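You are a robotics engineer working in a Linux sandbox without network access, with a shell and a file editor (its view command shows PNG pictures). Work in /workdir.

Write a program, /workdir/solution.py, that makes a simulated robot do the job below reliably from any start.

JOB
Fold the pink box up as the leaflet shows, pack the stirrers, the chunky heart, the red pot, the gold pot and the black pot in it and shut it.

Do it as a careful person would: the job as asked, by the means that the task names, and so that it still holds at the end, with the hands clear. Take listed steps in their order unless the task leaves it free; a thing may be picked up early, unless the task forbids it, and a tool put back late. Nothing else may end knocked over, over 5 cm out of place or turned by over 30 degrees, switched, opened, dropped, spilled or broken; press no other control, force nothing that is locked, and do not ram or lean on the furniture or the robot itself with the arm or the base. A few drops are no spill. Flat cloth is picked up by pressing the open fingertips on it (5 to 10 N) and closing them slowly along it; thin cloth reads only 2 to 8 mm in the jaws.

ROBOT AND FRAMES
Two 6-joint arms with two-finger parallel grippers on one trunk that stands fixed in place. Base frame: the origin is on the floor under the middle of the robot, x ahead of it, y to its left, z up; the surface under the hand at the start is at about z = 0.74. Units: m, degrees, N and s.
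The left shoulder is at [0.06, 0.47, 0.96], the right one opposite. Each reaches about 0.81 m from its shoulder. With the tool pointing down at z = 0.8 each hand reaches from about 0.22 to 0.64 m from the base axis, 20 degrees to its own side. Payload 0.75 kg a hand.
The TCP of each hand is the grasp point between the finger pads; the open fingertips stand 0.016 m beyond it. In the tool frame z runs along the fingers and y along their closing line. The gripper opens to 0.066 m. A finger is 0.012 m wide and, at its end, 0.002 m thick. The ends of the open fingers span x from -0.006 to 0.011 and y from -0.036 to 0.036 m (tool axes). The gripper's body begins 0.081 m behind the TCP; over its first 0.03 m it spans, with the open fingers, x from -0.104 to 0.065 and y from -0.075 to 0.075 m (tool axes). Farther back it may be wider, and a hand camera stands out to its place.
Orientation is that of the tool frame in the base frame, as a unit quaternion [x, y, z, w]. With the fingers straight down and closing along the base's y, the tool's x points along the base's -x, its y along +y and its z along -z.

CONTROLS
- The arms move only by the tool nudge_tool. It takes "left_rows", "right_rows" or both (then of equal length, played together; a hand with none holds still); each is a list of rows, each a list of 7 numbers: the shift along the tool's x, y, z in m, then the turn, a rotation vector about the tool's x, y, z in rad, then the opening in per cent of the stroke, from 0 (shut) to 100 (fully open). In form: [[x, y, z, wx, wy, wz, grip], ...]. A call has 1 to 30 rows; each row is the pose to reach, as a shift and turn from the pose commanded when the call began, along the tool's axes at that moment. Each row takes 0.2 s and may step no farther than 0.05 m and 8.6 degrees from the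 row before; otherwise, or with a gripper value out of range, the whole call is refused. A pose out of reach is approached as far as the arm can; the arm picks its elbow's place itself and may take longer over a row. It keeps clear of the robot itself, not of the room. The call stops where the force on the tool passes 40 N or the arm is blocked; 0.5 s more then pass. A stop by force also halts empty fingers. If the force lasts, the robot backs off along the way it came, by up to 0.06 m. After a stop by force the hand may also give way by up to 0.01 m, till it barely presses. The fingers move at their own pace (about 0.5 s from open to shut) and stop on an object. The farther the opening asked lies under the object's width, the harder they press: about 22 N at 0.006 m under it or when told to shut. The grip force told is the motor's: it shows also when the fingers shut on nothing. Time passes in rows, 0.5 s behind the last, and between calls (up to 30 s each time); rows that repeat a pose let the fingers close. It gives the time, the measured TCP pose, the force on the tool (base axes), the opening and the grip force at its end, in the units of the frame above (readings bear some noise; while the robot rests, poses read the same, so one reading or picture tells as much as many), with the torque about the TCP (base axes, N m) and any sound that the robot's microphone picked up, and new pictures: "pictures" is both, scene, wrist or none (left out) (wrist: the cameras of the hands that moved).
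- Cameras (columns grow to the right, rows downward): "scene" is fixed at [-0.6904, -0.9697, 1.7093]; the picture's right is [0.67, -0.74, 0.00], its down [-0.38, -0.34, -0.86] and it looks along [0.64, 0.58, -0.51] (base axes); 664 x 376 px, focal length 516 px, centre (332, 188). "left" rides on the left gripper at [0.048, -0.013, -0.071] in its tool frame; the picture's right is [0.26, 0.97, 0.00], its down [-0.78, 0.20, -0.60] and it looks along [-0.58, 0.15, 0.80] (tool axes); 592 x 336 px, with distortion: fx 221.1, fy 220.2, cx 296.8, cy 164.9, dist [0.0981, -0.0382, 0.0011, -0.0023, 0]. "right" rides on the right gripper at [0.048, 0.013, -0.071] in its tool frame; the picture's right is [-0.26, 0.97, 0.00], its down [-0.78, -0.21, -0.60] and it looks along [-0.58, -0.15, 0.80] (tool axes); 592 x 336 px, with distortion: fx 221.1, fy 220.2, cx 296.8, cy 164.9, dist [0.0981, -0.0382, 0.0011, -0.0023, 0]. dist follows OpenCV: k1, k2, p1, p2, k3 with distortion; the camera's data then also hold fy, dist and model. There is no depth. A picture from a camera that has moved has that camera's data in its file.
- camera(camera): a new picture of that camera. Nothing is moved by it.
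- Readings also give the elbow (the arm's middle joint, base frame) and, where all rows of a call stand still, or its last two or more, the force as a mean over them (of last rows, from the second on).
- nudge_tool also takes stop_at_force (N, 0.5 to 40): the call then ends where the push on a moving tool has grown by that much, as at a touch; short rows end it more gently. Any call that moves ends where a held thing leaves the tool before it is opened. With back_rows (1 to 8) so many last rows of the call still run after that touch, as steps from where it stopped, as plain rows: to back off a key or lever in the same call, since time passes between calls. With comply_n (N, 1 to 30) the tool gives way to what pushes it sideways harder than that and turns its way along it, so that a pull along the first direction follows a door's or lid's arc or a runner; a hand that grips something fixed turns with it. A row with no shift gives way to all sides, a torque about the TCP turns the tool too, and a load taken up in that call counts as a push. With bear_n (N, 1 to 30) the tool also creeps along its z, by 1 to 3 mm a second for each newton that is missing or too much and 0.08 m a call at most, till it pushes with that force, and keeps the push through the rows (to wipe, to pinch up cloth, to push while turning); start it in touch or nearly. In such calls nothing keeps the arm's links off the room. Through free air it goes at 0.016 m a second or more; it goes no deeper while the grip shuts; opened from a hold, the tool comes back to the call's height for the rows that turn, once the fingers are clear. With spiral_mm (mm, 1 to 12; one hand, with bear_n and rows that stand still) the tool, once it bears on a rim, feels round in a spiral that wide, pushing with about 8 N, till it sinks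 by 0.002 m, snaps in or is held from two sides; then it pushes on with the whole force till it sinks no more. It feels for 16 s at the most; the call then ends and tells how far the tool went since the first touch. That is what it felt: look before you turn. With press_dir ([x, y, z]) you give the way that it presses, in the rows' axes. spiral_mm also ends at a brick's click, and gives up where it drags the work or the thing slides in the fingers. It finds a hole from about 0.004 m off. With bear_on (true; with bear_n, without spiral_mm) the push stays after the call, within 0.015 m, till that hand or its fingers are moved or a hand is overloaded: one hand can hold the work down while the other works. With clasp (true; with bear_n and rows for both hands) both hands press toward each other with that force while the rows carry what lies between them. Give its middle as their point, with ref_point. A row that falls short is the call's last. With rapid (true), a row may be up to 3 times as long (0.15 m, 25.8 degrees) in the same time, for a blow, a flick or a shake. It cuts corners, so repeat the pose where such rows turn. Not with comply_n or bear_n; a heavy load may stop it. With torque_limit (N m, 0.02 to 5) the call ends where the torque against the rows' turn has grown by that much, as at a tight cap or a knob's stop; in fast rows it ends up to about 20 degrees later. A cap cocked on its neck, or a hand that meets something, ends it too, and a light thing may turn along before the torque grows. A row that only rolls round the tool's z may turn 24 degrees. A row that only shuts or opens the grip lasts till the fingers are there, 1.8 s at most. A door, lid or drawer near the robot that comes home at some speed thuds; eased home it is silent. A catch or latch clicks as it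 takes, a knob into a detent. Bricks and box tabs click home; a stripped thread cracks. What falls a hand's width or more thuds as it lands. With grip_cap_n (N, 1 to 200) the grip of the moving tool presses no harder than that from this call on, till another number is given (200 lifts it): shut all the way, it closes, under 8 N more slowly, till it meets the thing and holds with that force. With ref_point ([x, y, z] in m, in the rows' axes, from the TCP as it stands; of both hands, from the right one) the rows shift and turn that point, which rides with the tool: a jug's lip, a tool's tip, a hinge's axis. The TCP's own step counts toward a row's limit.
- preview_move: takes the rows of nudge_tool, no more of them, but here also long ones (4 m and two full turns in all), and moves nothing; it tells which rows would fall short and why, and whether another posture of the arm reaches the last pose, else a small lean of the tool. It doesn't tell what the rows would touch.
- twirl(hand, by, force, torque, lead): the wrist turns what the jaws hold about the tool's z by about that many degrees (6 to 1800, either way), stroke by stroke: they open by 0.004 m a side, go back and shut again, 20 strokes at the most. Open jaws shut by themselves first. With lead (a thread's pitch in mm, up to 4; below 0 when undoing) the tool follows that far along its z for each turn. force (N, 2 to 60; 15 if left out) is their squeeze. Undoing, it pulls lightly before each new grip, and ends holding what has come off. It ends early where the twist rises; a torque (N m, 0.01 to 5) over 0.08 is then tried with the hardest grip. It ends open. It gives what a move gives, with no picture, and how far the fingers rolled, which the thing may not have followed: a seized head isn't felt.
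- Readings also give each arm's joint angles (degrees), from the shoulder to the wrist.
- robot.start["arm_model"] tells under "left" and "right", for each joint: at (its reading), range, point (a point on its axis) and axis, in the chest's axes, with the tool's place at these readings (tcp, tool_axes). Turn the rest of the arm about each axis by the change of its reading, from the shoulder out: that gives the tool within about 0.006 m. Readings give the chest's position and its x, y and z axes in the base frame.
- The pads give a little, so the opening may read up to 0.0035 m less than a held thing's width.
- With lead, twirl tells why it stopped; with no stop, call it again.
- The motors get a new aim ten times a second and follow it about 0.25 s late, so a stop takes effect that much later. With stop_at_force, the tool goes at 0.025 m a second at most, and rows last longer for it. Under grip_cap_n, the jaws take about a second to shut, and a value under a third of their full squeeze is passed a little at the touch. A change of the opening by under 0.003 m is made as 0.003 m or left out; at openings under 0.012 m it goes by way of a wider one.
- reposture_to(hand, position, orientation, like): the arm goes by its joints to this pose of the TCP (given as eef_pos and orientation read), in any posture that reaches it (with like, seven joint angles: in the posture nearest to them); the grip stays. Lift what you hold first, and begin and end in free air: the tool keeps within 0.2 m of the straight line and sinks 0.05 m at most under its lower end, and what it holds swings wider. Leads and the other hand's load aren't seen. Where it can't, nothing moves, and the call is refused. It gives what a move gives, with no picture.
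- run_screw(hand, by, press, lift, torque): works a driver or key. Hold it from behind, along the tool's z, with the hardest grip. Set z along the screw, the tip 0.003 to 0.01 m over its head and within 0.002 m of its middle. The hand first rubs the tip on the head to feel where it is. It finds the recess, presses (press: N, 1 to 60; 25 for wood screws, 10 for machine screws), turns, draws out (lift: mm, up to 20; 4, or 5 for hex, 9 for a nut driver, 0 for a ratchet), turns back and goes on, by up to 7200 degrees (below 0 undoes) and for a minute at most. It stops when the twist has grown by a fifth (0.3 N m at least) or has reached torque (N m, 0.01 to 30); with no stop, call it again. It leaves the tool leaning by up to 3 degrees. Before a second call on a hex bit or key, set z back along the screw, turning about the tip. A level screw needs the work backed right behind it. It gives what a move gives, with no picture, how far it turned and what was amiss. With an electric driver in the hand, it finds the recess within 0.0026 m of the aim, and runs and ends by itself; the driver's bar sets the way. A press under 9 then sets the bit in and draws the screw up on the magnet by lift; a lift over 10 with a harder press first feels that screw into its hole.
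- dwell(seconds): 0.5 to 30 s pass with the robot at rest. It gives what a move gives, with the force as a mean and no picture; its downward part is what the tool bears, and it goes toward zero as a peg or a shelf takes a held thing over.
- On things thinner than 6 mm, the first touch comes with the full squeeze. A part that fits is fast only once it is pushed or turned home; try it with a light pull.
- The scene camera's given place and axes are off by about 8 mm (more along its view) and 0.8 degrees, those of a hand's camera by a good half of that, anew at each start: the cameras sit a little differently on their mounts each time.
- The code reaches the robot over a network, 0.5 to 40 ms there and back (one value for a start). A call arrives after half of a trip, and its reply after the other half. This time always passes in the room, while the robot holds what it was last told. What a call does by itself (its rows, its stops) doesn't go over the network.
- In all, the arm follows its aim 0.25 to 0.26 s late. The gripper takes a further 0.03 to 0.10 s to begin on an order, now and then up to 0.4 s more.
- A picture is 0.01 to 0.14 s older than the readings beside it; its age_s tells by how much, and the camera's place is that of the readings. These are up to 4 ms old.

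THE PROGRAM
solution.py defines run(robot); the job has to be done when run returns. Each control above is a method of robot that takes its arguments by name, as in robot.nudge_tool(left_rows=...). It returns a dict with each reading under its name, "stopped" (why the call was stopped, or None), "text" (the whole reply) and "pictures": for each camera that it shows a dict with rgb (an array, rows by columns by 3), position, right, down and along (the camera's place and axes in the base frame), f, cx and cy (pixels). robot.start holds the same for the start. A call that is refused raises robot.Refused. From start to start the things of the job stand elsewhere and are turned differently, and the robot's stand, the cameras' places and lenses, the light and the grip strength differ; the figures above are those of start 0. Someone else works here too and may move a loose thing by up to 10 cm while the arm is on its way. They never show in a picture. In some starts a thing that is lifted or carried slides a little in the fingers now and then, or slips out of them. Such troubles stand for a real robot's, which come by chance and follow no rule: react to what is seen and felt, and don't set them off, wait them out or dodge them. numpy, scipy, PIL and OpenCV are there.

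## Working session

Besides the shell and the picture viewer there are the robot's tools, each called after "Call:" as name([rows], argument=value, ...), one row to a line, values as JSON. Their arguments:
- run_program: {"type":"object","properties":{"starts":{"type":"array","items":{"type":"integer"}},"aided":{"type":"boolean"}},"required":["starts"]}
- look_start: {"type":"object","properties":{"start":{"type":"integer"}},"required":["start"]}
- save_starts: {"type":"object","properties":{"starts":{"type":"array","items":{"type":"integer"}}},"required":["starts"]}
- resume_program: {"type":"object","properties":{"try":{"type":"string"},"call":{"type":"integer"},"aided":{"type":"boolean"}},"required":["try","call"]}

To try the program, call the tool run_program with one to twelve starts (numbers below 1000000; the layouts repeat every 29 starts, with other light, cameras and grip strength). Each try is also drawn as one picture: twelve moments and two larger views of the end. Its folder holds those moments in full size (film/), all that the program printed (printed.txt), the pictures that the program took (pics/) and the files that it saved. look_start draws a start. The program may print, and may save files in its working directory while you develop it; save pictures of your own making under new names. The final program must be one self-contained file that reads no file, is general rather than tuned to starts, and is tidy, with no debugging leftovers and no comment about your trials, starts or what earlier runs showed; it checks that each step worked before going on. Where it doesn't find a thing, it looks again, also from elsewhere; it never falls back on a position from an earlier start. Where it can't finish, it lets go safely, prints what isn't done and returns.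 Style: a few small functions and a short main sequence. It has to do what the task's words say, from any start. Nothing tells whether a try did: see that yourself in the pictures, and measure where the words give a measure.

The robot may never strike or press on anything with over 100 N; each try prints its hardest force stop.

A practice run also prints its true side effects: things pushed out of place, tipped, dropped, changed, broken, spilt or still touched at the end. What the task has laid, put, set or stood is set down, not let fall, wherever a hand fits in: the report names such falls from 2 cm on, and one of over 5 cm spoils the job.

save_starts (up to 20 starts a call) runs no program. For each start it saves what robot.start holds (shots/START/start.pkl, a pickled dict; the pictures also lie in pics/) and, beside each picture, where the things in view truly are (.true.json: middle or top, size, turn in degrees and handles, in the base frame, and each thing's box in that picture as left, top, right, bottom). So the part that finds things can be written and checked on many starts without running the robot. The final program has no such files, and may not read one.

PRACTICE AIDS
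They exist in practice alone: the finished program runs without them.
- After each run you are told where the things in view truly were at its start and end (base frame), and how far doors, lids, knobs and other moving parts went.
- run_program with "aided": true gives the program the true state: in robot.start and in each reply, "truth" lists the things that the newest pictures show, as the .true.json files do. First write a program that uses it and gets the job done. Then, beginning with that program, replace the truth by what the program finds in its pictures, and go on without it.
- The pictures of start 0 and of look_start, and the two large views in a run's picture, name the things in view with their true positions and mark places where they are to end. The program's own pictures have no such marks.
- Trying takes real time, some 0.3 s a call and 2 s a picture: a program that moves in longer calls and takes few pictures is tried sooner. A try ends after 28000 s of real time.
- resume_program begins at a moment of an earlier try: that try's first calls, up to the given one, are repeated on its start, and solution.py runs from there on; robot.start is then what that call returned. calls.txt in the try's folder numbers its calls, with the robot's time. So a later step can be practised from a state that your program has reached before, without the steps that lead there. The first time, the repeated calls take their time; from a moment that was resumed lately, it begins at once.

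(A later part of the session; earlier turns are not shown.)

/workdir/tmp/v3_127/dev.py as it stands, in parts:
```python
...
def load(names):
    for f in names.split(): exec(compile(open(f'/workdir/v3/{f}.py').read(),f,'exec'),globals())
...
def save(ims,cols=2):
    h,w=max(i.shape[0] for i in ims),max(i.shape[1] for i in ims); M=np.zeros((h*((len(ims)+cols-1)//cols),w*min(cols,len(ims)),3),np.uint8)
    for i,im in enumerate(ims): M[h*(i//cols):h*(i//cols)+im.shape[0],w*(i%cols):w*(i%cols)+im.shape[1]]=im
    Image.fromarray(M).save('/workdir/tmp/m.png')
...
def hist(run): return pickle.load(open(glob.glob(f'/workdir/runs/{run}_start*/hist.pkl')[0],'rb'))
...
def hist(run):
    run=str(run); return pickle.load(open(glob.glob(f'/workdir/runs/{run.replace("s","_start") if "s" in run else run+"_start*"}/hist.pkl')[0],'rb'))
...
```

View /workdir/tmp/m1.png

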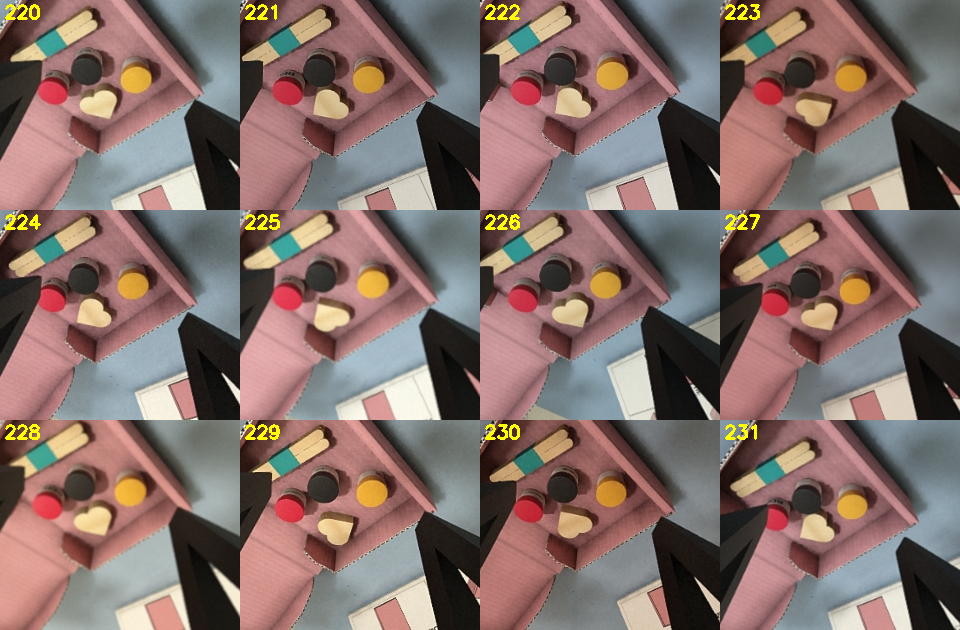

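View /workdir/tmp/m.png

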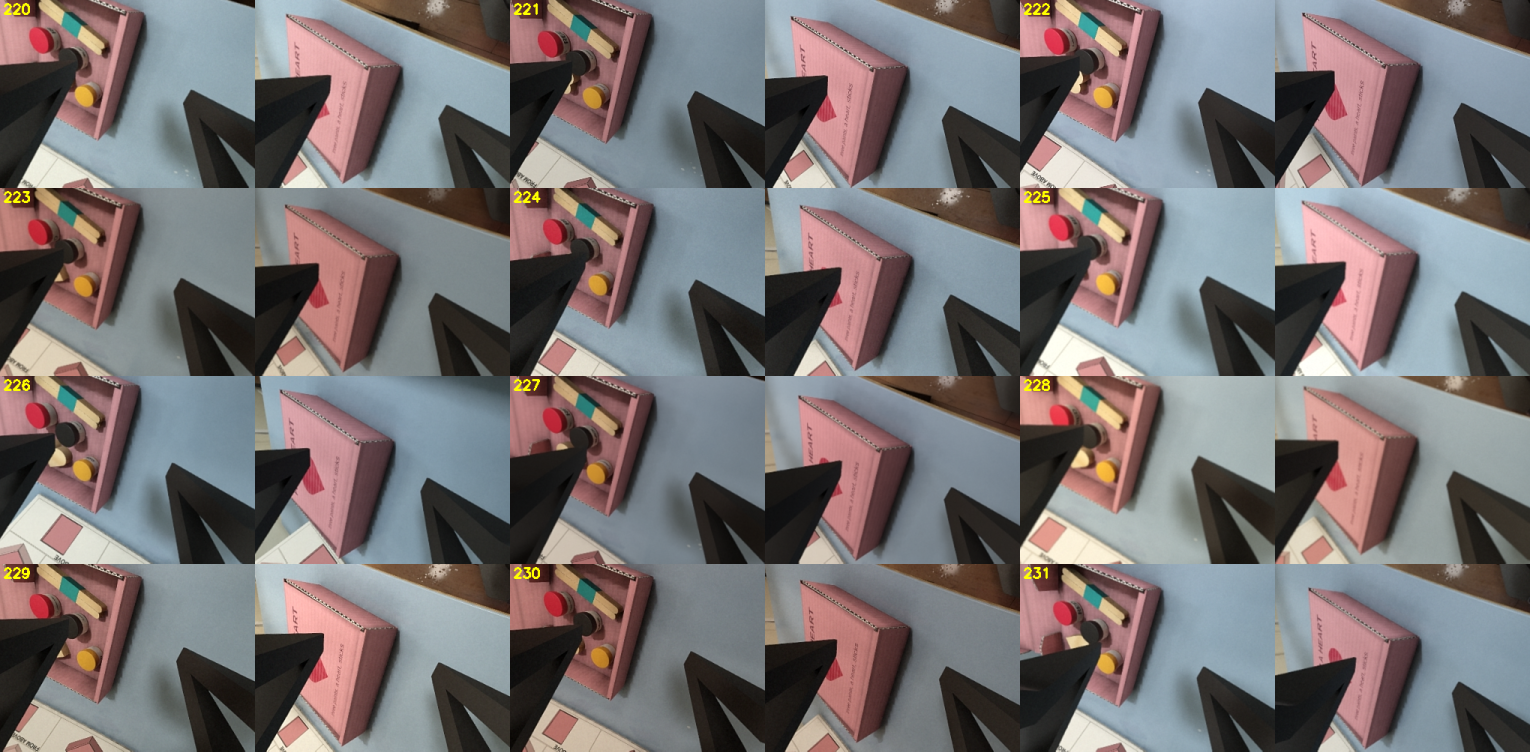

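```bash
cd /workdir && ls runs/127_start226 | head; grep -n -i "click\|thud\|crack" runs/127_start226/calls.txt | cut -c1-200 | head; echo; grep -n -i "limit\|stopped" runs/127_start227/calls.txt | cut -c1-220 | head -12; sed -n 1,4p runs/127_start227/calls.txt | cut -c1-200; wc -l runs/127_start227/calls.txt; grep -n "clicks" v3/1_arms.py; for d in runs/126_* runs/119_* runs/117_*; do grep -h "SNAP" $d/log.txt | grep "crease_lid\|pack_things" | awk '{printf "%s ",$4}'; echo -n "| "; done
```

```text
calls.txt
film
film.png
pics
printed.txt
solution.py

1 0.8 s reposture_to
2 1.5 s reposture_to
3 5.0 s nudge_tool
4 7.2 s nudge_tool
739 runs/127_start227/calls.txt
318:        self.robot, self.clicks, self.stopped = robot, 0, ""
324:        self.clicks += str(reply.get("heard")).count("click")
437 640 | 408 583 | 415 624 | 417 603 | 423 649 | 392 580 | 416 590 | 418 593 | 431 617 | 412 632 | 420 594 | 433 640 | 418 631 | 435 641 | 402 593 | 412 618 | 387 577 | 417 610 | 421 619 | 423 617 | 426 620 | 420 624 | 414 609 | 427 633 | 411 585 | 427 635 | 422 627 | 424 643 | 414 600 | 419 639 | 405 578 | 428 619 | 461 667 | 420 581 | 
```

View /workdir/runs/127_start226/film.png

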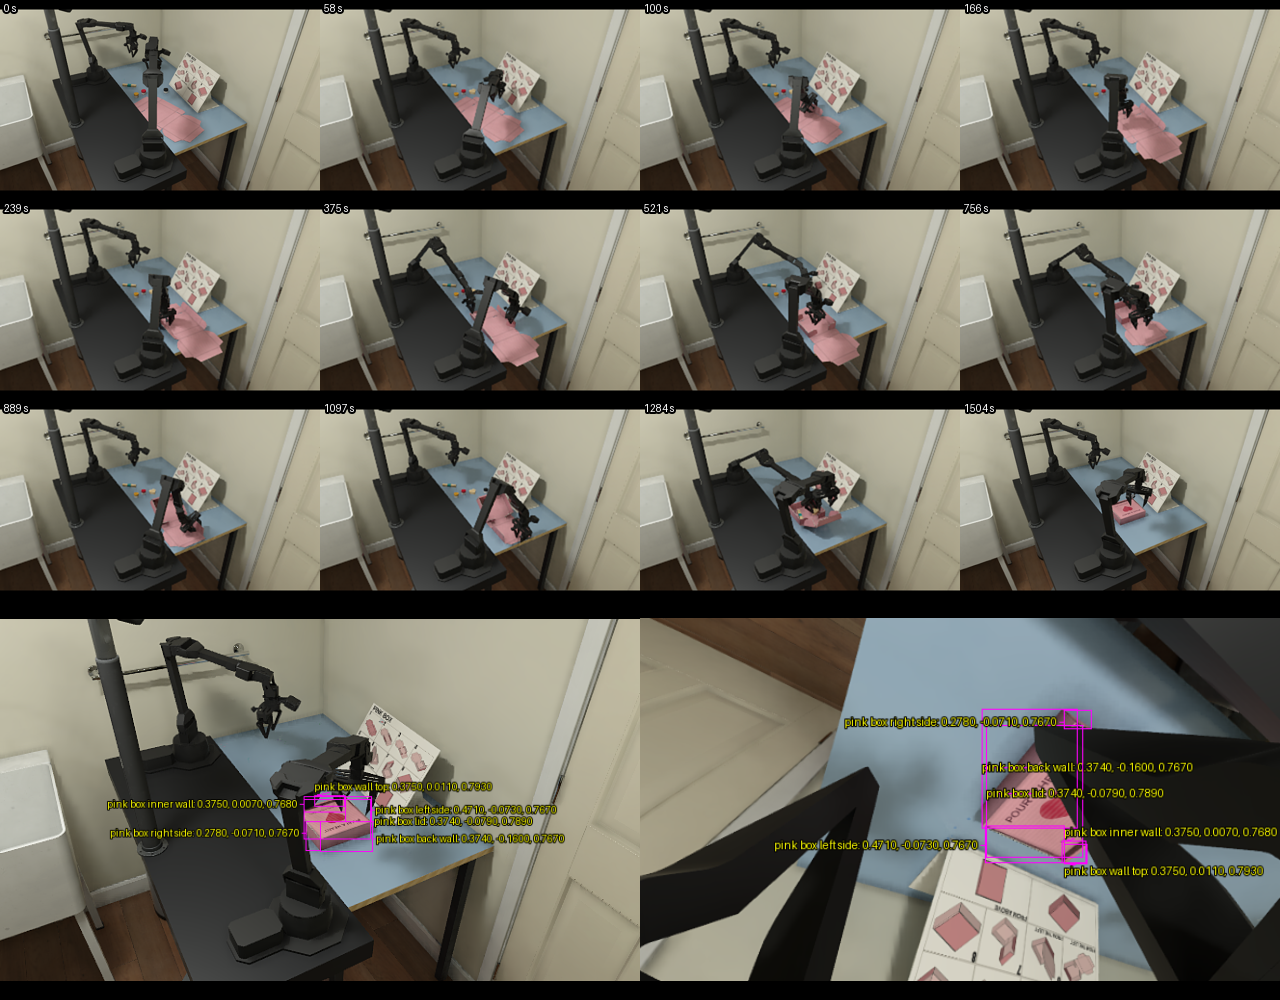

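```bash
cd /workdir && grep reposture runs/127_start227/calls.txt | tr '\n' ';'; echo; grep reposture runs/127_start226/calls.txt | tr '\n' ';'; echo; ls runs/127_start227/pics | sed -n '40,62p' | tr '\n' ' '; echo; python3 - <<'EOF'
import glob,pickle,re
import numpy as np
out=[]
for d in sorted(glob.glob('/workdir/runs/1[0-2][0-9]_start*')):
    try: L=open(d+'/log.txt').read()
    except Exception: continue
    if 'SNAP end' not in L or 'SNAP raise_sides' not in L: continue
    H=pickle.load(open(d+'/hist.pkl','rb')); w=None
    for k,c,r in H[::-1]:
        t={x['name']:x for x in r.get('truth') or []}
        if 'pink box wall top' in t: w=t['pink box wall top']['now']; break
    out.append((w,d.split('/')[-1]))
print(len(out),sorted(out)[:8],sorted(out)[-3:])
EOF
```

```text
1 0.8 s reposture_to;2 1.5 s reposture_to;501 978.9 s reposture_to;502 979.6 s reposture_to;
1 0.8 s reposture_to;2 1.5 s reposture_to;347 658.0 s reposture_to;348 658.7 s reposture_to;352 664.1 s reposture_to;353 664.8 s reposture_to;
113_right.png 115_right.json 115_right.png 136_right.json 136_right.png 157_right.json 157_right.png 175_right.json 175_right.png 193_right.json 193_right.png 195_right.json 195_right.png 204_right.json 204_right.png 206_right.json 206_right.png 225_right.json 225_right.png 227_right.json 227_right.png 247_right.json 247_right.png 
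44 [(88.1, '119_start197'), (88.1, '126_start215'), (88.4, '111_start63'), (88.5, '119_start196'), (88.5, '119_start200'), (88.5, '126_start218'), (88.6, '119_start204'), (88.8, '119_start201')] [(91.0, '117_start71'), (91.0, '117_start76'), (92.0, '119_start202')]
```

```bash
cd /workdir && ls runs/127_start226/pics/*.png | xargs -n1 basename | awk -F_ '$1>300 && $1<440' | tr '\n' ' '; echo; ls runs/127_start225/pics/*.png | xargs -n1 basename | awk -F_ '$1>300 && $1<440' | tr '\n' ' '; echo; ls runs/127_start226/pics/*.png | tail -6; sed -n 335,395p runs/127_start226/calls.txt | awk '{printf "%s:%s ",$1,substr($4,1,3)}'
```

```text
319_right.png 323_right.png 341_right.png 347_left.png 359_right.png 362_right.png 370_right.png 377_left.png 425_right.png 427_right.png 429_right.png 
320_right.png 324_right.png 342_right.png 348_left.png 360_right.png 363_right.png 371_right.png 378_left.png 418_right.png 420_right.png 422_right.png 
runs/127_start226/pics/795_left.png
runs/127_start226/pics/798_right.png
runs/127_start226/pics/801_left.png
runs/127_start226/pics/812_left.png
runs/127_start226/pics/824_left.png
runs/127_start226/pics/834_left.png
335:nud 336:nud 337:nud 338:nud 339:nud 340:nud 341:nud 342:nud 343:nud 344:nud 345:nud 346:nud 347:rep 348:rep 349:nud 350:nud 351:nud 352:rep 353:rep 354:nud 355:nud 356:nud 357:dwe 358:nud 359:nud 360:nud 361:nud 362:nud 363:nud 364:nud 365:nud 366:nud 367:nud 368:nud 369:nud 370:nud 371:nud 372:nud 373:nud 374:nud 375:nud 376:nud 377:nud 378:cam 379:nud 380:cam 381:nud 382:cam 383:nud 384:nud 385:nud 386:nud 387:nud 388:nud 389:nud 390:nud 391:nud 392:nud 393:nud 394:dwe 395:nud 
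```

```bash
cd /workdir && python3 - <<'EOF'
from PIL import Image
import numpy as np
A=[f'runs/127_start226/pics/{n}.png' for n in ('425_right','795_left')]
import glob
b=sorted(glob.glob('runs/127_start225/pics/*_left.png'))
B=['runs/127_start225/pics/418_right.png',b[-5]]
print(b[-6:])
M=Image.new('RGB',(592*2,336*2))
for r,row in enumerate((A,B)):
    for c,p in enumerate(row): M.paste(Image.open(p),(592*c,336*r))
M.resize((1540,874),Image.LANCZOS).save('tmp/m.png')
EOF
```

```text
['runs/127_start225/pics/793_left.png', 'runs/127_start225/pics/795_left.png', 'runs/127_start225/pics/800_left.png', 'runs/127_start225/pics/812_left.png', 'runs/127_start225/pics/824_left.png', 'runs/127_start225/pics/834_left.png']
```

View /workdir/tmp/m.png

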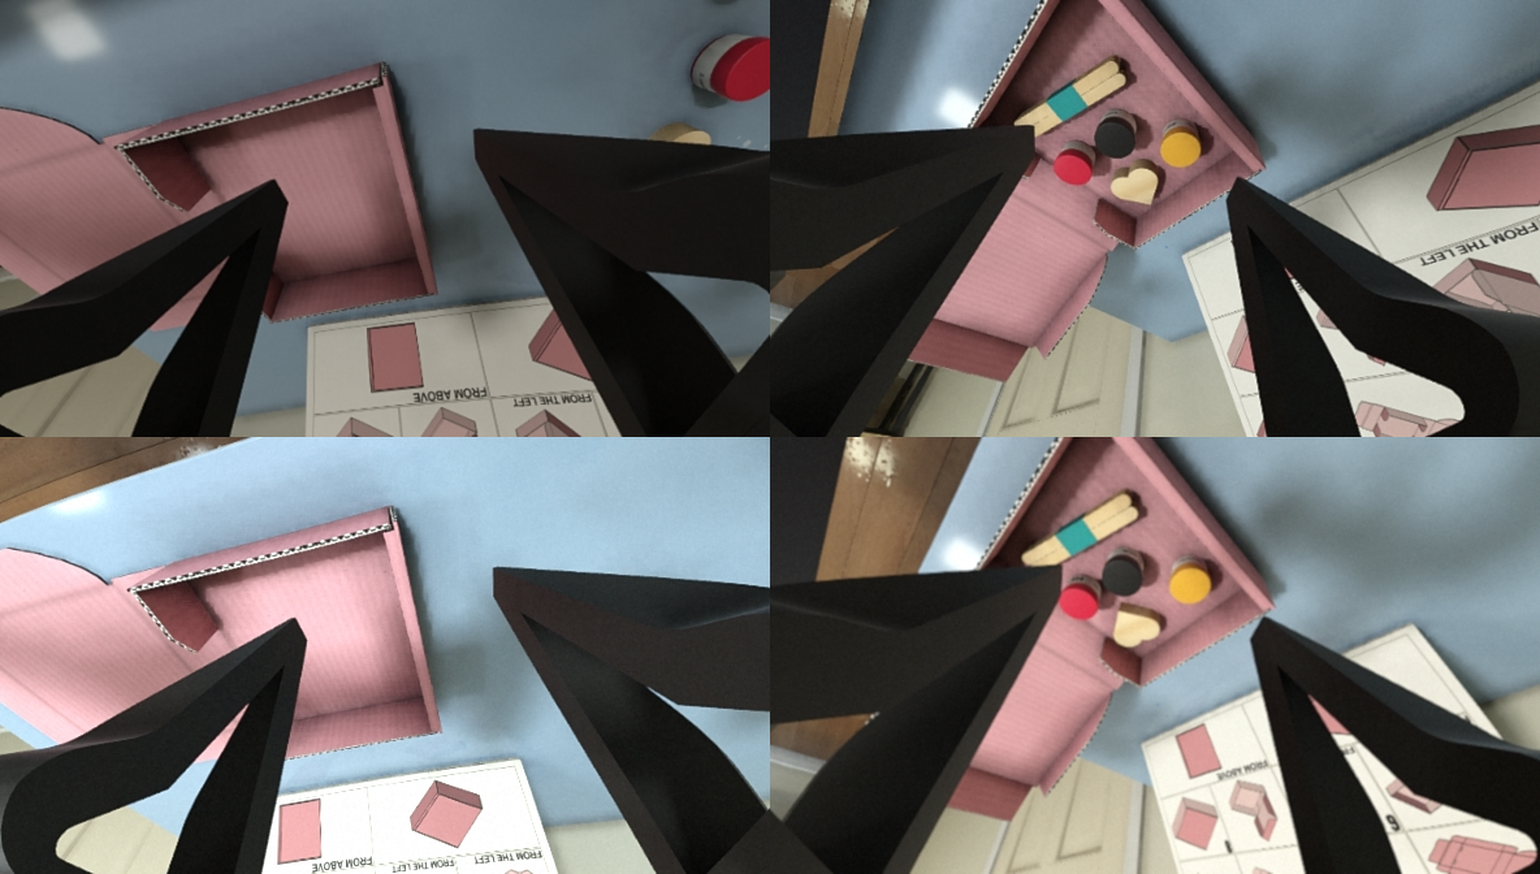

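```bash
cd /workdir
cmp solution.py tmp/final_ok_127.py && echo same; python3 -c "print([(290000+j*29001, (290000+j*29001)%29) for j in range(17)])"
```

```text
same
[(290000, 0), (319001, 1), (348002, 2), (377003, 3), (406004, 4), (435005, 5), (464006, 6), (493007, 7), (522008, 8), (551009, 9), (580010, 10), (609011, 11), (638012, 12), (667013, 13), (696014, 14), (725015, 15), (754016, 16)]
```

Call:
run_program(starts=[290000,319001,348002,377003,406004,435005,464006,493007,522008])

```text
start 290000: the program ran to its end; ended at 1472 s after 752 calls; force stops 0; side effects: none; picture: runs/128_start290000/film.png
truly, at the start (base frame, m): pink box middle [0.397, -0.073, 0.741], turned 157.0 degrees; stirrers middle [0.317, 0.344, 0.748], turned 62.0 degrees; pink box inside top [0.396, -0.075, 0.743], turned 157.0 degrees; chunky heart middle [0.49, 0.286, 0.749], turned -163.0 degrees; red pot middle [0.423, 0.166, 0.755], turned -16.0 degrees; gold pot middle [0.32, 0.154, 0.755], turned 100.0 degrees; black pot middle [0.397, 0.247, 0.755], turned -106.0 degrees; pink box right side middle [0.285, -0.025, 0.741], turned to 0.0 degrees (shut 90.0, open 0.0); pink box front wall middle [0.442, 0.03, 0.741], turned to -0.0 degrees (shut 90.0, open 0.0); pink box back wall middle [0.352, -0.176, 0.741], turned to -0.0 degrees (shut 90.0, open 0.0); pink box right front ear middle [0.33, 0.079, 0.741], turned to -0.0 degrees (shut 90.0, open 0.0); pink box right back ear middle [0.241, -0.127, 0.741], turned to 0.0 degrees (shut 90.0, open 0.0); pink box wall top middle [0.453, 0.056, 0.741], turned to -0.0 degrees (shut 90.0, open 0.0); pink box inner wall middle [0.464, 0.082, 0.741], turned to -0.0 degrees (shut 90.0, open 0.0); pink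 box left side middle [0.509, -0.122, 0.741], turned to 0.0 degrees (shut 90.0, open 0.0); pink box left front ear middle [0.554, -0.018, 0.741], turned to -0.0 degrees (shut 90.0, open 0.0)
truly, at the end (base frame, m): pink box back wall middle [0.376, -0.152, 0.767], turned to 87.7 degrees (shut 90.0, open 0.0); pink box lid middle [0.374, -0.071, 0.789], turned to 94.6 degrees (shut 90.0, open 0.0); pink box wall top middle [0.373, 0.019, 0.793], turned to 89.6 degrees (shut 90.0, open 0.0); pink box right lid wing middle [0.283, -0.07, 0.769], turned to 92.3 degrees (shut 90.0, open 0.0); pink box right side middle [0.278, -0.066, 0.767], turned to 89.7 degrees (shut 90.0, open 0.0); pink box front wall middle [0.373, 0.023, 0.767], turned to 89.4 degrees (shut 90.0, open 0.0); pink box inner wall middle [0.373, 0.015, 0.767], turned to 89.6 degrees (shut 90.0, open 0.0); pink box left side middle [0.471, -0.063, 0.767], turned to 89.7 degrees (shut 90.0, open 0.0); box leaflet middle [0.684, -0.138, 0.873], turned -94.0 degrees
truly, parts that move: pink box right side turns from 90 (shut) to 0 (open) degrees: 0 at the start, 0 to 129.7 on the way, 89.7 at the end; pink box front wall turns from 90 (shut) to 0 (open) degrees: -0 at the start, -2.4 to 90.7 on the way, 89.4 at the end; pink box back wall turns from 90 (shut) to 0 (open) degrees: -0 at the start, -0.6 to 90.5 on the way, 87.7 at the end; pink box right front ear turns from 90 (shut) to 0 (open) degrees: -0 at the start, -0.7 to 146.5 on the way, 89.6 at the end; pink box right back ear turns from 90 (shut) to 0 (open) degrees: 0 at the start, 0 to 148.1 on the way, 89.5 at the end; pink box wall top turns from 90 (shut) to 0 (open) degrees: -0 at the start, -0.3 to 93.2 on the way, 89.6 at the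 end; pink box inner wall turns from 90 (shut) to 0 (open) degrees: -0 at the start, -0.7 to 109.9 on the way, 89.6 at the end; pink box left side turns from 90 (shut) to 0 (open) degrees: 0 at the start, 0 to 140.5 on the way, 89.7 at the end

start 319001: the program ran to its end; ended at 159 s after 92 calls; force stops 0; side effects: none; picture: runs/128_start319001/film.png
truly, at the start (base frame, m): pink box middle [0.335, -0.096, 0.741], turned -162.0 degrees; stirrers middle [0.511, 0.105, 0.748], turned -38.0 degrees; pink box inside top [0.336, -0.098, 0.743], turned -162.0 degrees; chunky heart middle [0.314, 0.184, 0.749], turned 116.0 degrees; red pot middle [0.533, 0.252, 0.755], turned -40.0 degrees; gold pot middle [0.433, 0.301, 0.755], turned 124.0 degrees; black pot middle [0.435, 0.368, 0.755], turned -47.0 degrees; pink box front wall middle [0.301, 0.011, 0.741], turned to -0.0 degrees (shut 90.0, open 0.0); pink box left side middle [0.452, -0.058, 0.741], turned to 0.0 degrees (shut 90.0, open 0.0); pink box wall top middle [0.292, 0.038, 0.741], turned to -0.0 degrees (shut 90.0, open 0.0); pink box left front ear middle [0.417, 0.049, 0.741], turned to -0.0 degrees (shut 90.0, open 0.0); pink box inner wall middle [0.283, 0.065, 0.741], turned to -0.0 degrees (shut 90.0, open 0.0); pink box back wall middle [0.37, -0.203, 0.741], turned to -0.0 degrees (shut 90.0, open 0.0); pink box right side middle [0.219, -0.134, 0.741], turned to 0.0 degrees (shut 90.0, open 0.0); pink box left back ear middle [0.486, -0.165, 0.741], turned to 0.0 degrees (shut 90.0, open 0.0); pink box right back ear middle [0.254, -0.24, 0.741], turned to 0.0 degrees (shut 90.0, open 0.0)
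truly, at the end (base frame, m): pink box middle [0.336, -0.095, 0.741], turned -163.0 degrees; stirrers middle [0.511, 0.105, 0.748], turned -38.0 degrees; pink box inside top [0.337, -0.097, 0.743], turned -163.0 degrees; chunky heart middle [0.314, 0.184, 0.749], turned 116.0 degrees; red pot middle [0.533, 0.252, 0.755], turned -40.0 degrees; gold pot middle [0.433, 0.301, 0.755], turned 124.0 degrees; black pot middle [0.435, 0.368, 0.755], turned -47.0 degrees; pink box right lid wing middle [0.295, -0.341, 0.742], turned to -0.0 degrees (shut 90.0, open 0.0); pink box right back ear middle [0.253, -0.238, 0.742], turned to 0.0 degrees (shut 90.0, open 0.0); pink box lid middle [0.401, -0.305, 0.742], turned to -0.0 degrees (shut 90.0, open 0.0); pink box back wall middle [0.369, -0.203, 0.742], turned to 0.0 degrees (shut 90.0, open 0.0); pink box lid flap middle [0.431, -0.403, 0.741], turned to -0.0 degrees (shut 90.0, open 0.0); pink box inner wall middle [0.286, 0.067, 0.742], turned to -0.0 degrees (shut 90.0, open 0.0); pink box right side middle [0.219, -0.132, 0.742], turned to 0.0 degrees (shut 90.0, open 0.0); pink box left lid wing middle [0.509, -0.275, 0.742], turned to 0.0 degrees (shut 90.0, open 0.0); pink box wall top middle [0.294, 0.039, 0.742], turned to -0.0 degrees (shut 90.0, open 0.0)
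truly, parts that move: pink box front wall turns from 90 (shut) to 0 (open) degrees: -0 at the start, -0 to -0 on the way, 0 at the end; pink box left side turns from 90 (shut) to 0 (open) degrees: 0 at the start, 0 to 34.8 on the way, 14.7 at the end; pink box wall top turns from 90 (shut) to 0 (open) degrees: -0 at the start, -0 to -0 on the way, -0 at the end; pink box left front ear turns from 90 (shut) to 0 (open) degrees: -0 at the start, -0 to -0 on the way, -0 at the end; pink box inner wall turns from 90 (shut) to 0 (open) degrees: -0 at the start, -0 to -0 on the way, -0 at the end; pink box back wall turns from 90 (shut) to 0 (open) degrees: -0 at the start, -0 to 0.2 on the way, 0 at the end; pink box right side turns from 90 (shut) to 0 (open) degrees: 0 at the start, 0 to 0 on the way, 0 at the end; pink box left back ear turns from 90 (shut) to 0 (open) degrees: 0 at the start, 0 to 0.1 on the way, 0.1 at the end
Stopped: the box is not found. Not done: raise sides, fold ears, raise front, roll inner wall, raise back, crease lid, pack things, shut lid

start 348002: the program ran to its end; ended at 1513 s after 797 calls; force stops 0; side effects: none; picture: runs/128_start348002/film.png
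truly, at the start (base frame, m): pink box middle [0.379, -0.1, 0.741], turned 153.0 degrees; stirrers middle [0.325, 0.311, 0.748], turned -90.0 degrees; pink box inside top [0.379, -0.102, 0.743], turned 153.0 degrees; chunky heart middle [0.402, 0.305, 0.749], turned -86.0 degrees; red pot middle [0.394, 0.149, 0.755], turned -108.0 degrees; gold pot middle [0.52, 0.116, 0.755], turned 116.0 degrees; black pot middle [0.525, 0.27, 0.755], turned 175.0 degrees; pink box right side middle [0.27, -0.045, 0.741], turned to 0.0 degrees (shut 90.0, open 0.0); pink box right front ear middle [0.321, 0.055, 0.741], turned to -0.0 degrees (shut 90.0, open 0.0); pink box right back ear middle [0.22, -0.145, 0.741], turned to 0.0 degrees (shut 90.0, open 0.0); pink box inner wall middle [0.455, 0.051, 0.741], turned to -0.0 degrees (shut 90.0, open 0.0); pink box front wall middle [0.43, 0.0, 0.741], turned to -0.0 degrees (shut 90.0, open 0.0); pink box wall top middle [0.443, 0.026, 0.741], turned to -0.0 degrees (shut 90.0, open 0.0); pink box back wall middle [0.329, -0.201, 0.741], turned to -0.0 degrees (shut 90.0, open 0.0); pink box left side middle [0.489, -0.155, 0.741], turned to 0.0 degrees (shut 90.0, open 0.0); pink box right lid wing middle [0.18, -0.249, 0.741], turned to 0.0 degrees (shut 90.0, open 0.0)
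truly, at the end (base frame, m): pink box back wall middle [0.38, -0.156, 0.767], turned to 87.7 degrees (shut 90.0, open 0.0); pink box lid middle [0.381, -0.075, 0.789], turned to 94.6 degrees (shut 90.0, open 0.0); pink box wall top middle [0.381, 0.016, 0.793], turned to 90.2 degrees (shut 90.0, open 0.0); pink box right lid wing middle [0.289, -0.072, 0.769], turned to 91.5 degrees (shut 90.0, open 0.0); pink box right side middle [0.284, -0.068, 0.767], turned to 89.6 degrees (shut 90.0, open 0.0); pink box front wall middle [0.381, 0.019, 0.767], turned to 89.4 degrees (shut 90.0, open 0.0); pink box inner wall middle [0.381, 0.012, 0.767], turned to 89.0 degrees (shut 90.0, open 0.0); pink box left side middle [0.477, -0.068, 0.767], turned to 89.7 degrees (shut 90.0, open 0.0); box leaflet middle [0.677, -0.13, 0.873], turned -84.0 degrees
truly, parts that move: pink box right side turns from 90 (shut) to 0 (open) degrees: 0 at the start, 0 to 128.2 on the way, 89.6 at the end; pink box right front ear turns from 90 (shut) to 0 (open) degrees: -0 at the start, -0.1 to 148.3 on the way, 89.6 at the end; pink box right back ear turns from 90 (shut) to 0 (open) degrees: 0 at the start, 0 to 148.3 on the way, 89.5 at the end; pink box inner wall turns from 90 (shut) to 0 (open) degrees: -0 at the start, -0.9 to 109.7 on the way, 89 at the end; pink box front wall turns from 90 (shut) to 0 (open) degrees: -0 at the start, -1.1 to 90.7 on the way, 89.4 at the end; pink box wall top turns from 90 (shut) to 0 (open) degrees: -0 at the start, -0.5 to 93.6 on the way, 90.2 at the end; pink box back wall turns from 90 (shut) to 0 (open) degrees: -0 at the start, -0.5 to 90.5 on the way, 87.7 at the end; pink box left side turns from 90 (shut) to 0 (open) degrees: 0 at the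 start, 0 to 142.2 on the way, 89.7 at the end

start 377003: the program ran to its end; ended at 1548 s after 793 calls; force stops 0; side effects: none; picture: runs/128_start377003/film.png
truly, at the start (base frame, m): pink box middle [0.4, -0.047, 0.741], turned 162.0 degrees; stirrers middle [0.488, 0.292, 0.748], turned -86.0 degrees; pink box inside top [0.4, -0.048, 0.743], turned 162.0 degrees; chunky heart middle [0.306, 0.36, 0.749], turned -64.0 degrees; red pot middle [0.431, 0.301, 0.755], turned -57.0 degrees; gold pot middle [0.351, 0.206, 0.755], turned 49.0 degrees; black pot middle [0.558, 0.278, 0.755], turned 60.0 degrees; pink box right side middle [0.284, -0.01, 0.741], turned to 0.0 degrees (shut 90.0, open 0.0); pink box right front ear middle [0.318, 0.097, 0.741], turned to -0.0 degrees (shut 90.0, open 0.0); pink box right back ear middle [0.25, -0.116, 0.741], turned to 0.0 degrees (shut 90.0, open 0.0); pink box front wall middle [0.434, 0.06, 0.741], turned to -0.0 degrees (shut 90.0, open 0.0); pink box wall top middle [0.443, 0.088, 0.741], turned to -0.0 degrees (shut 90.0, open 0.0); pink box back wall middle [0.366, -0.154, 0.741], turned to -0.0 degrees (shut 90.0, open 0.0); pink box inner wall middle [0.451, 0.115, 0.741], turned to -0.0 degrees (shut 90.0, open 0.0); pink box left side middle [0.517, -0.084, 0.741], turned to 0.0 degrees (shut 90.0, open 0.0); pink box right lid wing middle [0.226, -0.225, 0.741], turned to 0.0 degrees (shut 90.0, open 0.0)
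truly, at the end (base frame, m): pink box back wall middle [0.369, -0.153, 0.767], turned to 87.7 degrees (shut 90.0, open 0.0); pink box lid middle [0.369, -0.073, 0.789], turned to 94.6 degrees (shut 90.0, open 0.0); pink box wall top middle [0.368, 0.018, 0.793], turned to 88.7 degrees (shut 90.0, open 0.0); pink box right lid wing middle [0.277, -0.07, 0.769], turned to 92.3 degrees (shut 90.0, open 0.0); pink box right side middle [0.272, -0.066, 0.767], turned to 89.7 degrees (shut 90.0, open 0.0); pink box front wall middle [0.368, 0.021, 0.767], turned to 89.4 degrees (shut 90.0, open 0.0); pink box inner wall middle [0.368, 0.014, 0.768], turned to 90.5 degrees (shut 90.0, open 0.0); pink box left side middle [0.465, -0.065, 0.767], turned to 89.7 degrees (shut 90.0, open 0.0)
truly, parts that move: pink box right side turns from 90 (shut) to 0 (open) degrees: 0 at the start, 0 to 131.9 on the way, 89.7 at the end; pink box right front ear turns from 90 (shut) to 0 (open) degrees: -0 at the start, -1 to 147.8 on the way, 89.6 at the end; pink box right back ear turns from 90 (shut) to 0 (open) degrees: 0 at the start, -1 to 148.4 on the way, 89.5 at the end; pink box front wall turns from 90 (shut) to 0 (open) degrees: -0 at the start, -1.9 to 90.7 on the way, 89.4 at the end; pink box wall top turns from 90 (shut) to 0 (open) degrees: -0 at the start, -0.4 to 92.4 on the way, 88.7 at the end; pink box back wall turns from 90 (shut) to 0 (open) degrees: -0 at the start, -0.3 to 90.5 on the way, 87.7 at the end; pink box inner wall turns from 90 (shut) to 0 (open) degrees: -0 at the start, -0.7 to 109.6 on the way, 90.5 at the end; pink box left side turns from 90 (shut) to 0 (open) degrees: 0 at the start, 0 to 141.9 on the way, 89.7 at the end

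start 406004: the program ran to its end; ended at 1525 s after 784 calls; force stops 0; side effects: none; picture: runs/128_start406004/film.png
truly, at the start (base frame, m): pink box middle [0.428, -0.074, 0.741], turned -180.0 degrees; stirrers middle [0.353, 0.224, 0.748], turned 93.0 degrees; pink box inside top [0.428, -0.076, 0.743], turned -180.0 degrees; chunky heart middle [0.371, 0.36, 0.749], turned 138.0 degrees; red pot middle [0.527, 0.258, 0.755], turned 6.0 degrees; gold pot middle [0.601, 0.267, 0.755], turned 123.0 degrees; black pot middle [0.541, 0.185, 0.755], turned -5.0 degrees; pink box right side middle [0.306, -0.075, 0.741], turned to 0.0 degrees (shut 90.0, open 0.0); pink box right front ear middle [0.306, 0.038, 0.741], turned to -0.0 degrees (shut 90.0, open 0.0); pink box front wall middle [0.428, 0.038, 0.741], turned to -0.0 degrees (shut 90.0, open 0.0); pink box right back ear middle [0.306, -0.186, 0.741], turned to 0.0 degrees (shut 90.0, open 0.0); pink box wall top middle [0.428, 0.067, 0.741], turned to -0.0 degrees (shut 90.0, open 0.0); pink box inner wall middle [0.428, 0.095, 0.741], turned to -0.0 degrees (shut 90.0, open 0.0); pink box back wall middle [0.428, -0.187, 0.741], turned to -0.0 degrees (shut 90.0, open 0.0); pink box left side middle [0.55, -0.074, 0.741], turned to 0.0 degrees (shut 90.0, open 0.0); pink box right lid wing middle [0.316, -0.297, 0.741], turned to 0.0 degrees (shut 90.0, open 0.0)
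truly, at the end (base frame, m): pink box back wall middle [0.369, -0.151, 0.767], turned to 87.7 degrees (shut 90.0, open 0.0); pink box lid middle [0.368, -0.071, 0.789], turned to 94.6 degrees (shut 90.0, open 0.0); pink box wall top middle [0.367, 0.02, 0.793], turned to 89.4 degrees (shut 90.0, open 0.0); pink box right lid wing middle [0.277, -0.069, 0.769], turned to 92.8 degrees (shut 90.0, open 0.0); pink box right side middle [0.271, -0.065, 0.767], turned to 89.7 degrees (shut 90.0, open 0.0); pink box front wall middle [0.367, 0.023, 0.767], turned to 89.4 degrees (shut 90.0, open 0.0); pink box inner wall middle [0.367, 0.016, 0.767], turned to 89.8 degrees (shut 90.0, open 0.0); pink box left side middle [0.465, -0.062, 0.767], turned to 89.7 degrees (shut 90.0, open 0.0)
truly, parts that move: pink box right side turns from 90 (shut) to 0 (open) degrees: 0 at the start, 0 to 129 on the way, 89.7 at the end; pink box right front ear turns from 90 (shut) to 0 (open) degrees: -0 at the start, -1.1 to 147.6 on the way, 89.6 at the end; pink box front wall turns from 90 (shut) to 0 (open) degrees: -0 at the start, -2.5 to 90.9 on the way, 89.4 at the end; pink box right back ear turns from 90 (shut) to 0 (open) degrees: 0 at the start, -1.1 to 148.8 on the way, 89.5 at the end; pink box wall top turns from 90 (shut) to 0 (open) degrees: -0 at the start, -0.3 to 93 on the way, 89.4 at the end; pink box inner wall turns from 90 (shut) to 0 (open) degrees: -0 at the start, -1 to 109.6 on the way, 89.8 at the end; pink box back wall turns from 90 (shut) to 0 (open) degrees: -0 at the start, -1.7 to 90.5 on the way, 87.7 at the end; pink box left side turns from 90 (shut) to 0 (open) degrees: 0 at the start, 0 to 140 on the way, 89.7 at the end

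start 435005: the program ran to its end; ended at 1474 s after 761 calls; force stops 0; side effects: none; picture: runs/128_start435005/film.png
truly, at the start (base frame, m): pink box middle [0.396, -0.075, 0.741], turned 148.0 degrees; stirrers middle [0.395, 0.352, 0.748], turned -92.0 degrees; pink box inside top [0.395, -0.077, 0.743], turned 148.0 degrees; chunky heart middle [0.443, 0.194, 0.749], turned -50.0 degrees; red pot middle [0.322, 0.194, 0.755], turned 56.0 degrees; gold pot middle [0.28, 0.343, 0.755], turned 98.0 degrees; black pot middle [0.545, 0.132, 0.755], turned -78.0 degrees; pink box right side middle [0.292, -0.011, 0.741], turned to 0.0 degrees (shut 90.0, open 0.0); pink box back wall middle [0.338, -0.171, 0.741], turned to -0.0 degrees (shut 90.0, open 0.0); pink box right back ear middle [0.234, -0.107, 0.741], turned to 0.0 degrees (shut 90.0, open 0.0); pink box front wall middle [0.455, 0.021, 0.741], turned to -0.0 degrees (shut 90.0, open 0.0); pink box right front ear middle [0.351, 0.084, 0.741], turned to -0.0 degrees (shut 90.0, open 0.0); pink box left side middle [0.5, -0.139, 0.741], turned to 0.0 degrees (shut 90.0, open 0.0); pink box wall top middle [0.47, 0.045, 0.741], turned to -0.0 degrees (shut 90.0, open 0.0); pink box left back ear middle [0.442, -0.234, 0.741], turned to 0.0 degrees (shut 90.0, open 0.0); pink box inner wall middle [0.485, 0.069, 0.741], turned to -0.0 degrees (shut 90.0, open 0.0)
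truly, at the end (base frame, m): pink box back wall middle [0.38, -0.153, 0.767], turned to 87.7 degrees (shut 90.0, open 0.0); pink box lid middle [0.379, -0.073, 0.789], turned to 94.6 degrees (shut 90.0, open 0.0); pink box wall top middle [0.378, 0.018, 0.793], turned to 89.4 degrees (shut 90.0, open 0.0); pink box right lid wing middle [0.287, -0.071, 0.769], turned to 88.1 degrees (shut 90.0, open 0.0); pink box right front ear middle [0.311, 0.017, 0.767], turned to 89.6 degrees (shut 90.0, open 0.0); pink box right side middle [0.283, -0.067, 0.767], turned to 89.7 degrees (shut 90.0, open 0.0); pink box front wall middle [0.378, 0.021, 0.767], turned to 89.4 degrees (shut 90.0, open 0.0); pink box inner wall middle [0.378, 0.014, 0.767], turned to 89.8 degrees (shut 90.0, open 0.0); pink box left side middle [0.476, -0.065, 0.767], turned to 89.7 degrees (shut 90.0, open 0.0)
truly, parts that move: pink box right side turns from 90 (shut) to 0 (open) degrees: 0 at the start, 0 to 129.4 on the way, 89.7 at the end; pink box back wall turns from 90 (shut) to 0 (open) degrees: -0 at the start, -0.3 to 90.5 on the way, 87.7 at the end; pink box right back ear turns from 90 (shut) to 0 (open) degrees: 0 at the start, 0 to 148.7 on the way, 89.5 at the end; pink box front wall turns from 90 (shut) to 0 (open) degrees: -0 at the start, -2.2 to 90.7 on the way, 89.4 at the end; pink box right front ear turns from 90 (shut) to 0 (open) degrees: -0 at the start, -0.6 to 147.7 on the way, 89.6 at the end; pink box left side turns from 90 (shut) to 0 (open) degrees: 0 at the start, 0 to 141.4 on the way, 89.7 at the end; pink box wall top turns from 90 (shut) to 0 (open) degrees: -0 at the start, -0.4 to 93 on the way, 89.4 at the end; pink box left back ear turns from 90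 (shut) to 0 (open) degrees: 0 at the start, -14.2 to 146 on the way, 89.5 at the end

start 464006: the program ran to its end; ended at 1498 s after 782 calls; force stops 0; side effects: none; picture: runs/128_start464006/film.png
truly, at the start (base frame, m): pink box middle [0.418, -0.027, 0.741], turned 179.0 degrees; stirrers middle [0.563, 0.289, 0.748], turned -175.0 degrees; pink box inside top [0.418, -0.029, 0.743], turned 179.0 degrees; chunky heart middle [0.38, 0.311, 0.749], turned -162.0 degrees; red pot middle [0.3, 0.184, 0.755], turned 52.0 degrees; black pot middle [0.385, 0.194, 0.755], turned 39.0 degrees; pink box right side middle [0.296, -0.025, 0.741], turned to 0.0 degrees (shut 90.0, open 0.0); pink box right front ear middle [0.299, 0.088, 0.741], turned to -0.0 degrees (shut 90.0, open 0.0); pink box right back ear middle [0.294, -0.136, 0.741], turned to 0.0 degrees (shut 90.0, open 0.0); pink box front wall middle [0.421, 0.085, 0.741], turned to -0.0 degrees (shut 90.0, open 0.0); pink box wall top middle [0.421, 0.114, 0.741], turned to -0.0 degrees (shut 90.0, open 0.0); pink box back wall middle [0.416, -0.139, 0.741], turned to -0.0 degrees (shut 90.0, open 0.0); pink box inner wall middle [0.422, 0.142, 0.741], turned to -0.0 degrees (shut 90.0, open 0.0); pink box right lid wing middle [0.302, -0.247, 0.741], turned to 0.0 degrees (shut 90.0, open 0.0); pink box left side middle [0.54, -0.03, 0.741], turned to 0.0 degrees (shut 90.0, open 0.0); pink box left front ear middle [0.543, 0.083, 0.741], turned to -0.0 degrees (shut 90.0, open 0.0)
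truly, at the end (base frame, m): pink box back wall middle [0.37, -0.153, 0.767], turned to 87.7 degrees (shut 90.0, open 0.0); pink box lid middle [0.37, -0.072, 0.789], turned to 94.6 degrees (shut 90.0, open 0.0); pink box wall top middle [0.37, 0.018, 0.793], turned to 88.9 degrees (shut 90.0, open 0.0); pink box right lid wing middle [0.28, -0.07, 0.769], turned to 94.5 degrees (shut 90.0, open 0.0); pink box right side middle [0.273, -0.065, 0.767], turned to 89.7 degrees (shut 90.0, open 0.0); pink box front wall middle [0.37, 0.021, 0.767], turned to 89.4 degrees (shut 90.0, open 0.0); pink box inner wall middle [0.37, 0.014, 0.768], turned to 90.3 degrees (shut 90.0, open 0.0); pink box left side middle [0.467, -0.066, 0.767], turned to 89.7 degrees (shut 90.0, open 0.0)
truly, parts that move: pink box right side turns from 90 (shut) to 0 (open) degrees: 0 at the start, 0 to 134.5 on the way, 89.7 at the end; pink box right front ear turns from 90 (shut) to 0 (open) degrees: -0 at the start, -0.6 to 147.8 on the way, 89.6 at the end; pink box right back ear turns from 90 (shut) to 0 (open) degrees: 0 at the start, -0.6 to 147.7 on the way, 89.5 at the end; pink box front wall turns from 90 (shut) to 0 (open) degrees: -0 at the start, -1.3 to 90.7 on the way, 89.4 at the end; pink box wall top turns from 90 (shut) to 0 (open) degrees: -0 at the start, -0.4 to 92.2 on the way, 88.9 at the end; pink box back wall turns from 90 (shut) to 0 (open) degrees: -0 at the start, -0.3 to 90.5 on the way, 87.7 at the end; pink box inner wall turns from 90 (shut) to 0 (open) degrees: -0 at the start, -0.7 to 109.6 on the way, 90.3 at the end; pink box right lid wing turns from 90 (shut) to 0 (open) degrees: 0 at the start, 0 to 158.2 on the way, 94.5 at the end

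start 493007: the program ran to its end; ended at 1549 s after 799 calls; force stops 0; side effects: none; picture: runs/128_start493007/film.png
truly, at the start (base frame, m): pink box middle [0.414, -0.136, 0.741], turned 170.0 degrees; stirrers middle [0.528, 0.24, 0.748], turned -75.0 degrees; pink box inside top [0.414, -0.138, 0.743], turned 170.0 degrees; chunky heart middle [0.631, 0.252, 0.749], turned 89.0 degrees; red pot middle [0.349, 0.149, 0.755], turned 163.0 degrees; gold pot middle [0.499, 0.35, 0.755], turned 85.0 degrees; black pot middle [0.485, 0.124, 0.755], turned 43.0 degrees; pink box right front ear middle [0.312, -0.005, 0.741], turned to -0.0 degrees (shut 90.0, open 0.0); pink box right side middle [0.293, -0.116, 0.741], turned to 0.0 degrees (shut 90.0, open 0.0); pink box front wall middle [0.433, -0.026, 0.741], turned to -0.0 degrees (shut 90.0, open 0.0); pink box wall top middle [0.438, 0.003, 0.741], turned to -0.0 degrees (shut 90.0, open 0.0); pink box inner wall middle [0.442, 0.031, 0.741], turned to -0.0 degrees (shut 90.0, open 0.0); pink box right back ear middle [0.275, -0.226, 0.741], turned to 0.0 degrees (shut 90.0, open 0.0); pink box back wall middle [0.395, -0.247, 0.741], turned to -0.0 degrees (shut 90.0, open 0.0); pink box left front ear middle [0.553, -0.046, 0.741], turned to -0.0 degrees (shut 90.0, open 0.0); pink box left side middle [0.534, -0.157, 0.741], turned to 0.0 degrees (shut 90.0, open 0.0)
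truly, at the end (base frame, m): pink box back wall middle [0.378, -0.156, 0.767], turned to 87.7 degrees (shut 90.0, open 0.0); pink box lid middle [0.378, -0.076, 0.789], turned to 94.6 degrees (shut 90.0, open 0.0); pink box wall top middle [0.378, 0.015, 0.793], turned to 88.8 degrees (shut 90.0, open 0.0); pink box right lid wing middle [0.287, -0.073, 0.769], turned to 94.1 degrees (shut 90.0, open 0.0); pink box right side middle [0.281, -0.068, 0.767], turned to 89.7 degrees (shut 90.0, open 0.0); pink box front wall middle [0.378, 0.018, 0.767], turned to 89.4 degrees (shut 90.0, open 0.0); pink box inner wall middle [0.378, 0.011, 0.768], turned to 90.4 degrees (shut 90.0, open 0.0); pink box left side middle [0.474, -0.069, 0.767], turned to 89.7 degrees (shut 90.0, open 0.0)
truly, parts that move: pink box right front ear turns from 90 (shut) to 0 (open) degrees: -0 at the start, -0.2 to 147.5 on the way, 89.6 at the end; pink box right side turns from 90 (shut) to 0 (open) degrees: 0 at the start, 0 to 129.5 on the way, 89.7 at the end; pink box front wall turns from 90 (shut) to 0 (open) degrees: -0 at the start, -1.7 to 90.8 on the way, 89.4 at the end; pink box wall top turns from 90 (shut) to 0 (open) degrees: -0 at the start, -0.3 to 92.4 on the way, 88.8 at the end; pink box inner wall turns from 90 (shut) to 0 (open) degrees: -0 at the start, -1.2 to 109.8 on the way, 90.4 at the end; pink box right back ear turns from 90 (shut) to 0 (open) degrees: 0 at the start, 0 to 148.1 on the way, 89.5 at the end; pink box back wall turns from 90 (shut) to 0 (open) degrees: -0 at the start, -1.7 to 90.5 on the way, 87.7 at the end; pink box left front ear turns from 90 (shut) to 0 (open) degrees: -0 at the start, -10.8 to 144.8 on the way, 89.6 at the end

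start 522008: the program ran to its end; ended at 1509 s after 768 calls; force stops 0; side effects: none; picture: runs/128_start522008/film.png
truly, at the start (base frame, m): pink box middle [0.33, -0.06, 0.741], turned 152.0 degrees; stirrers middle [0.371, 0.363, 0.748], turned -174.0 degrees; pink box inside top [0.33, -0.062, 0.743], turned 152.0 degrees; chunky heart middle [0.565, 0.283, 0.749], turned 124.0 degrees; red pot middle [0.477, 0.354, 0.755], turned -44.0 degrees; gold pot middle [0.345, 0.183, 0.755], turned -3.0 degrees; black pot middle [0.472, 0.25, 0.755], turned 11.0 degrees; pink box right side middle [0.222, -0.003, 0.741], turned to 0.0 degrees (shut 90.0, open 0.0); pink box right front ear middle [0.275, 0.096, 0.741], turned to -0.0 degrees (shut 90.0, open 0.0); pink box front wall middle [0.383, 0.039, 0.741], turned to -0.0 degrees (shut 90.0, open 0.0); pink box wall top middle [0.396, 0.065, 0.741], turned to -0.0 degrees (shut 90.0, open 0.0); pink box inner wall middle [0.41, 0.09, 0.741], turned to -0.0 degrees (shut 90.0, open 0.0); pink box right back ear middle [0.17, -0.102, 0.741], turned to 0.0 degrees (shut 90.0, open 0.0); pink box back wall middle [0.278, -0.159, 0.741], turned to -0.0 degrees (shut 90.0, open 0.0); pink box left side middle [0.438, -0.117, 0.741], turned to 0.0 degrees (shut 90.0, open 0.0); pink box left front ear middle [0.491, -0.018, 0.741], turned to -0.0 degrees (shut 90.0, open 0.0)
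truly, at the end (base frame, m): pink box back wall middle [0.376, -0.155, 0.767], turned to 87.7 degrees (shut 90.0, open 0.0); pink box lid middle [0.376, -0.074, 0.789], turned to 94.7 degrees (shut 90.0, open 0.0); pink box wall top middle [0.376, 0.017, 0.793], turned to 90.0 degrees (shut 90.0, open 0.0); pink box right lid wing middle [0.283, -0.071, 0.769], turned to 88.0 degrees (shut 90.0, open 0.0); pink box right side middle [0.279, -0.067, 0.767], turned to 89.7 degrees (shut 90.0, open 0.0); pink box front wall middle [0.376, 0.02, 0.767], turned to 89.4 degrees (shut 90.0, open 0.0); pink box inner wall middle [0.376, 0.013, 0.767], turned to 89.2 degrees (shut 90.0, open 0.0); pink box left side middle [0.473, -0.067, 0.767], turned to 89.7 degrees (shut 90.0, open 0.0)
truly, parts that move: pink box right side turns from 90 (shut) to 0 (open) degrees: 0 at the start, 0 to 131.8 on the way, 89.7 at the end; pink box right front ear turns from 90 (shut) to 0 (open) degrees: -0 at the start, -0.3 to 148.5 on the way, 89.6 at the end; pink box front wall turns from 90 (shut) to 0 (open) degrees: -0 at the start, -1.8 to 90.7 on the way, 89.4 at the end; pink box wall top turns from 90 (shut) to 0 (open) degrees: -0 at the start, -0.3 to 93.4 on the way, 90 at the end; pink box inner wall turns from 90 (shut) to 0 (open) degrees: -0 at the start, -1.2 to 109.8 on the way, 89.2 at the end; pink box right back ear turns from 90 (shut) to 0 (open) degrees: 0 at the start, 0 to 148.2 on the way, 89.5 at the end; pink box back wall turns from 90 (shut) to 0 (open) degrees: -0 at the start, -0.7 to 90.5 on the way, 87.7 at the end; pink box left side turns from 90 (shut) to 0 (open) degrees: 0 at the start, 0 to 141.6 on the way, 89.7 at the end
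```

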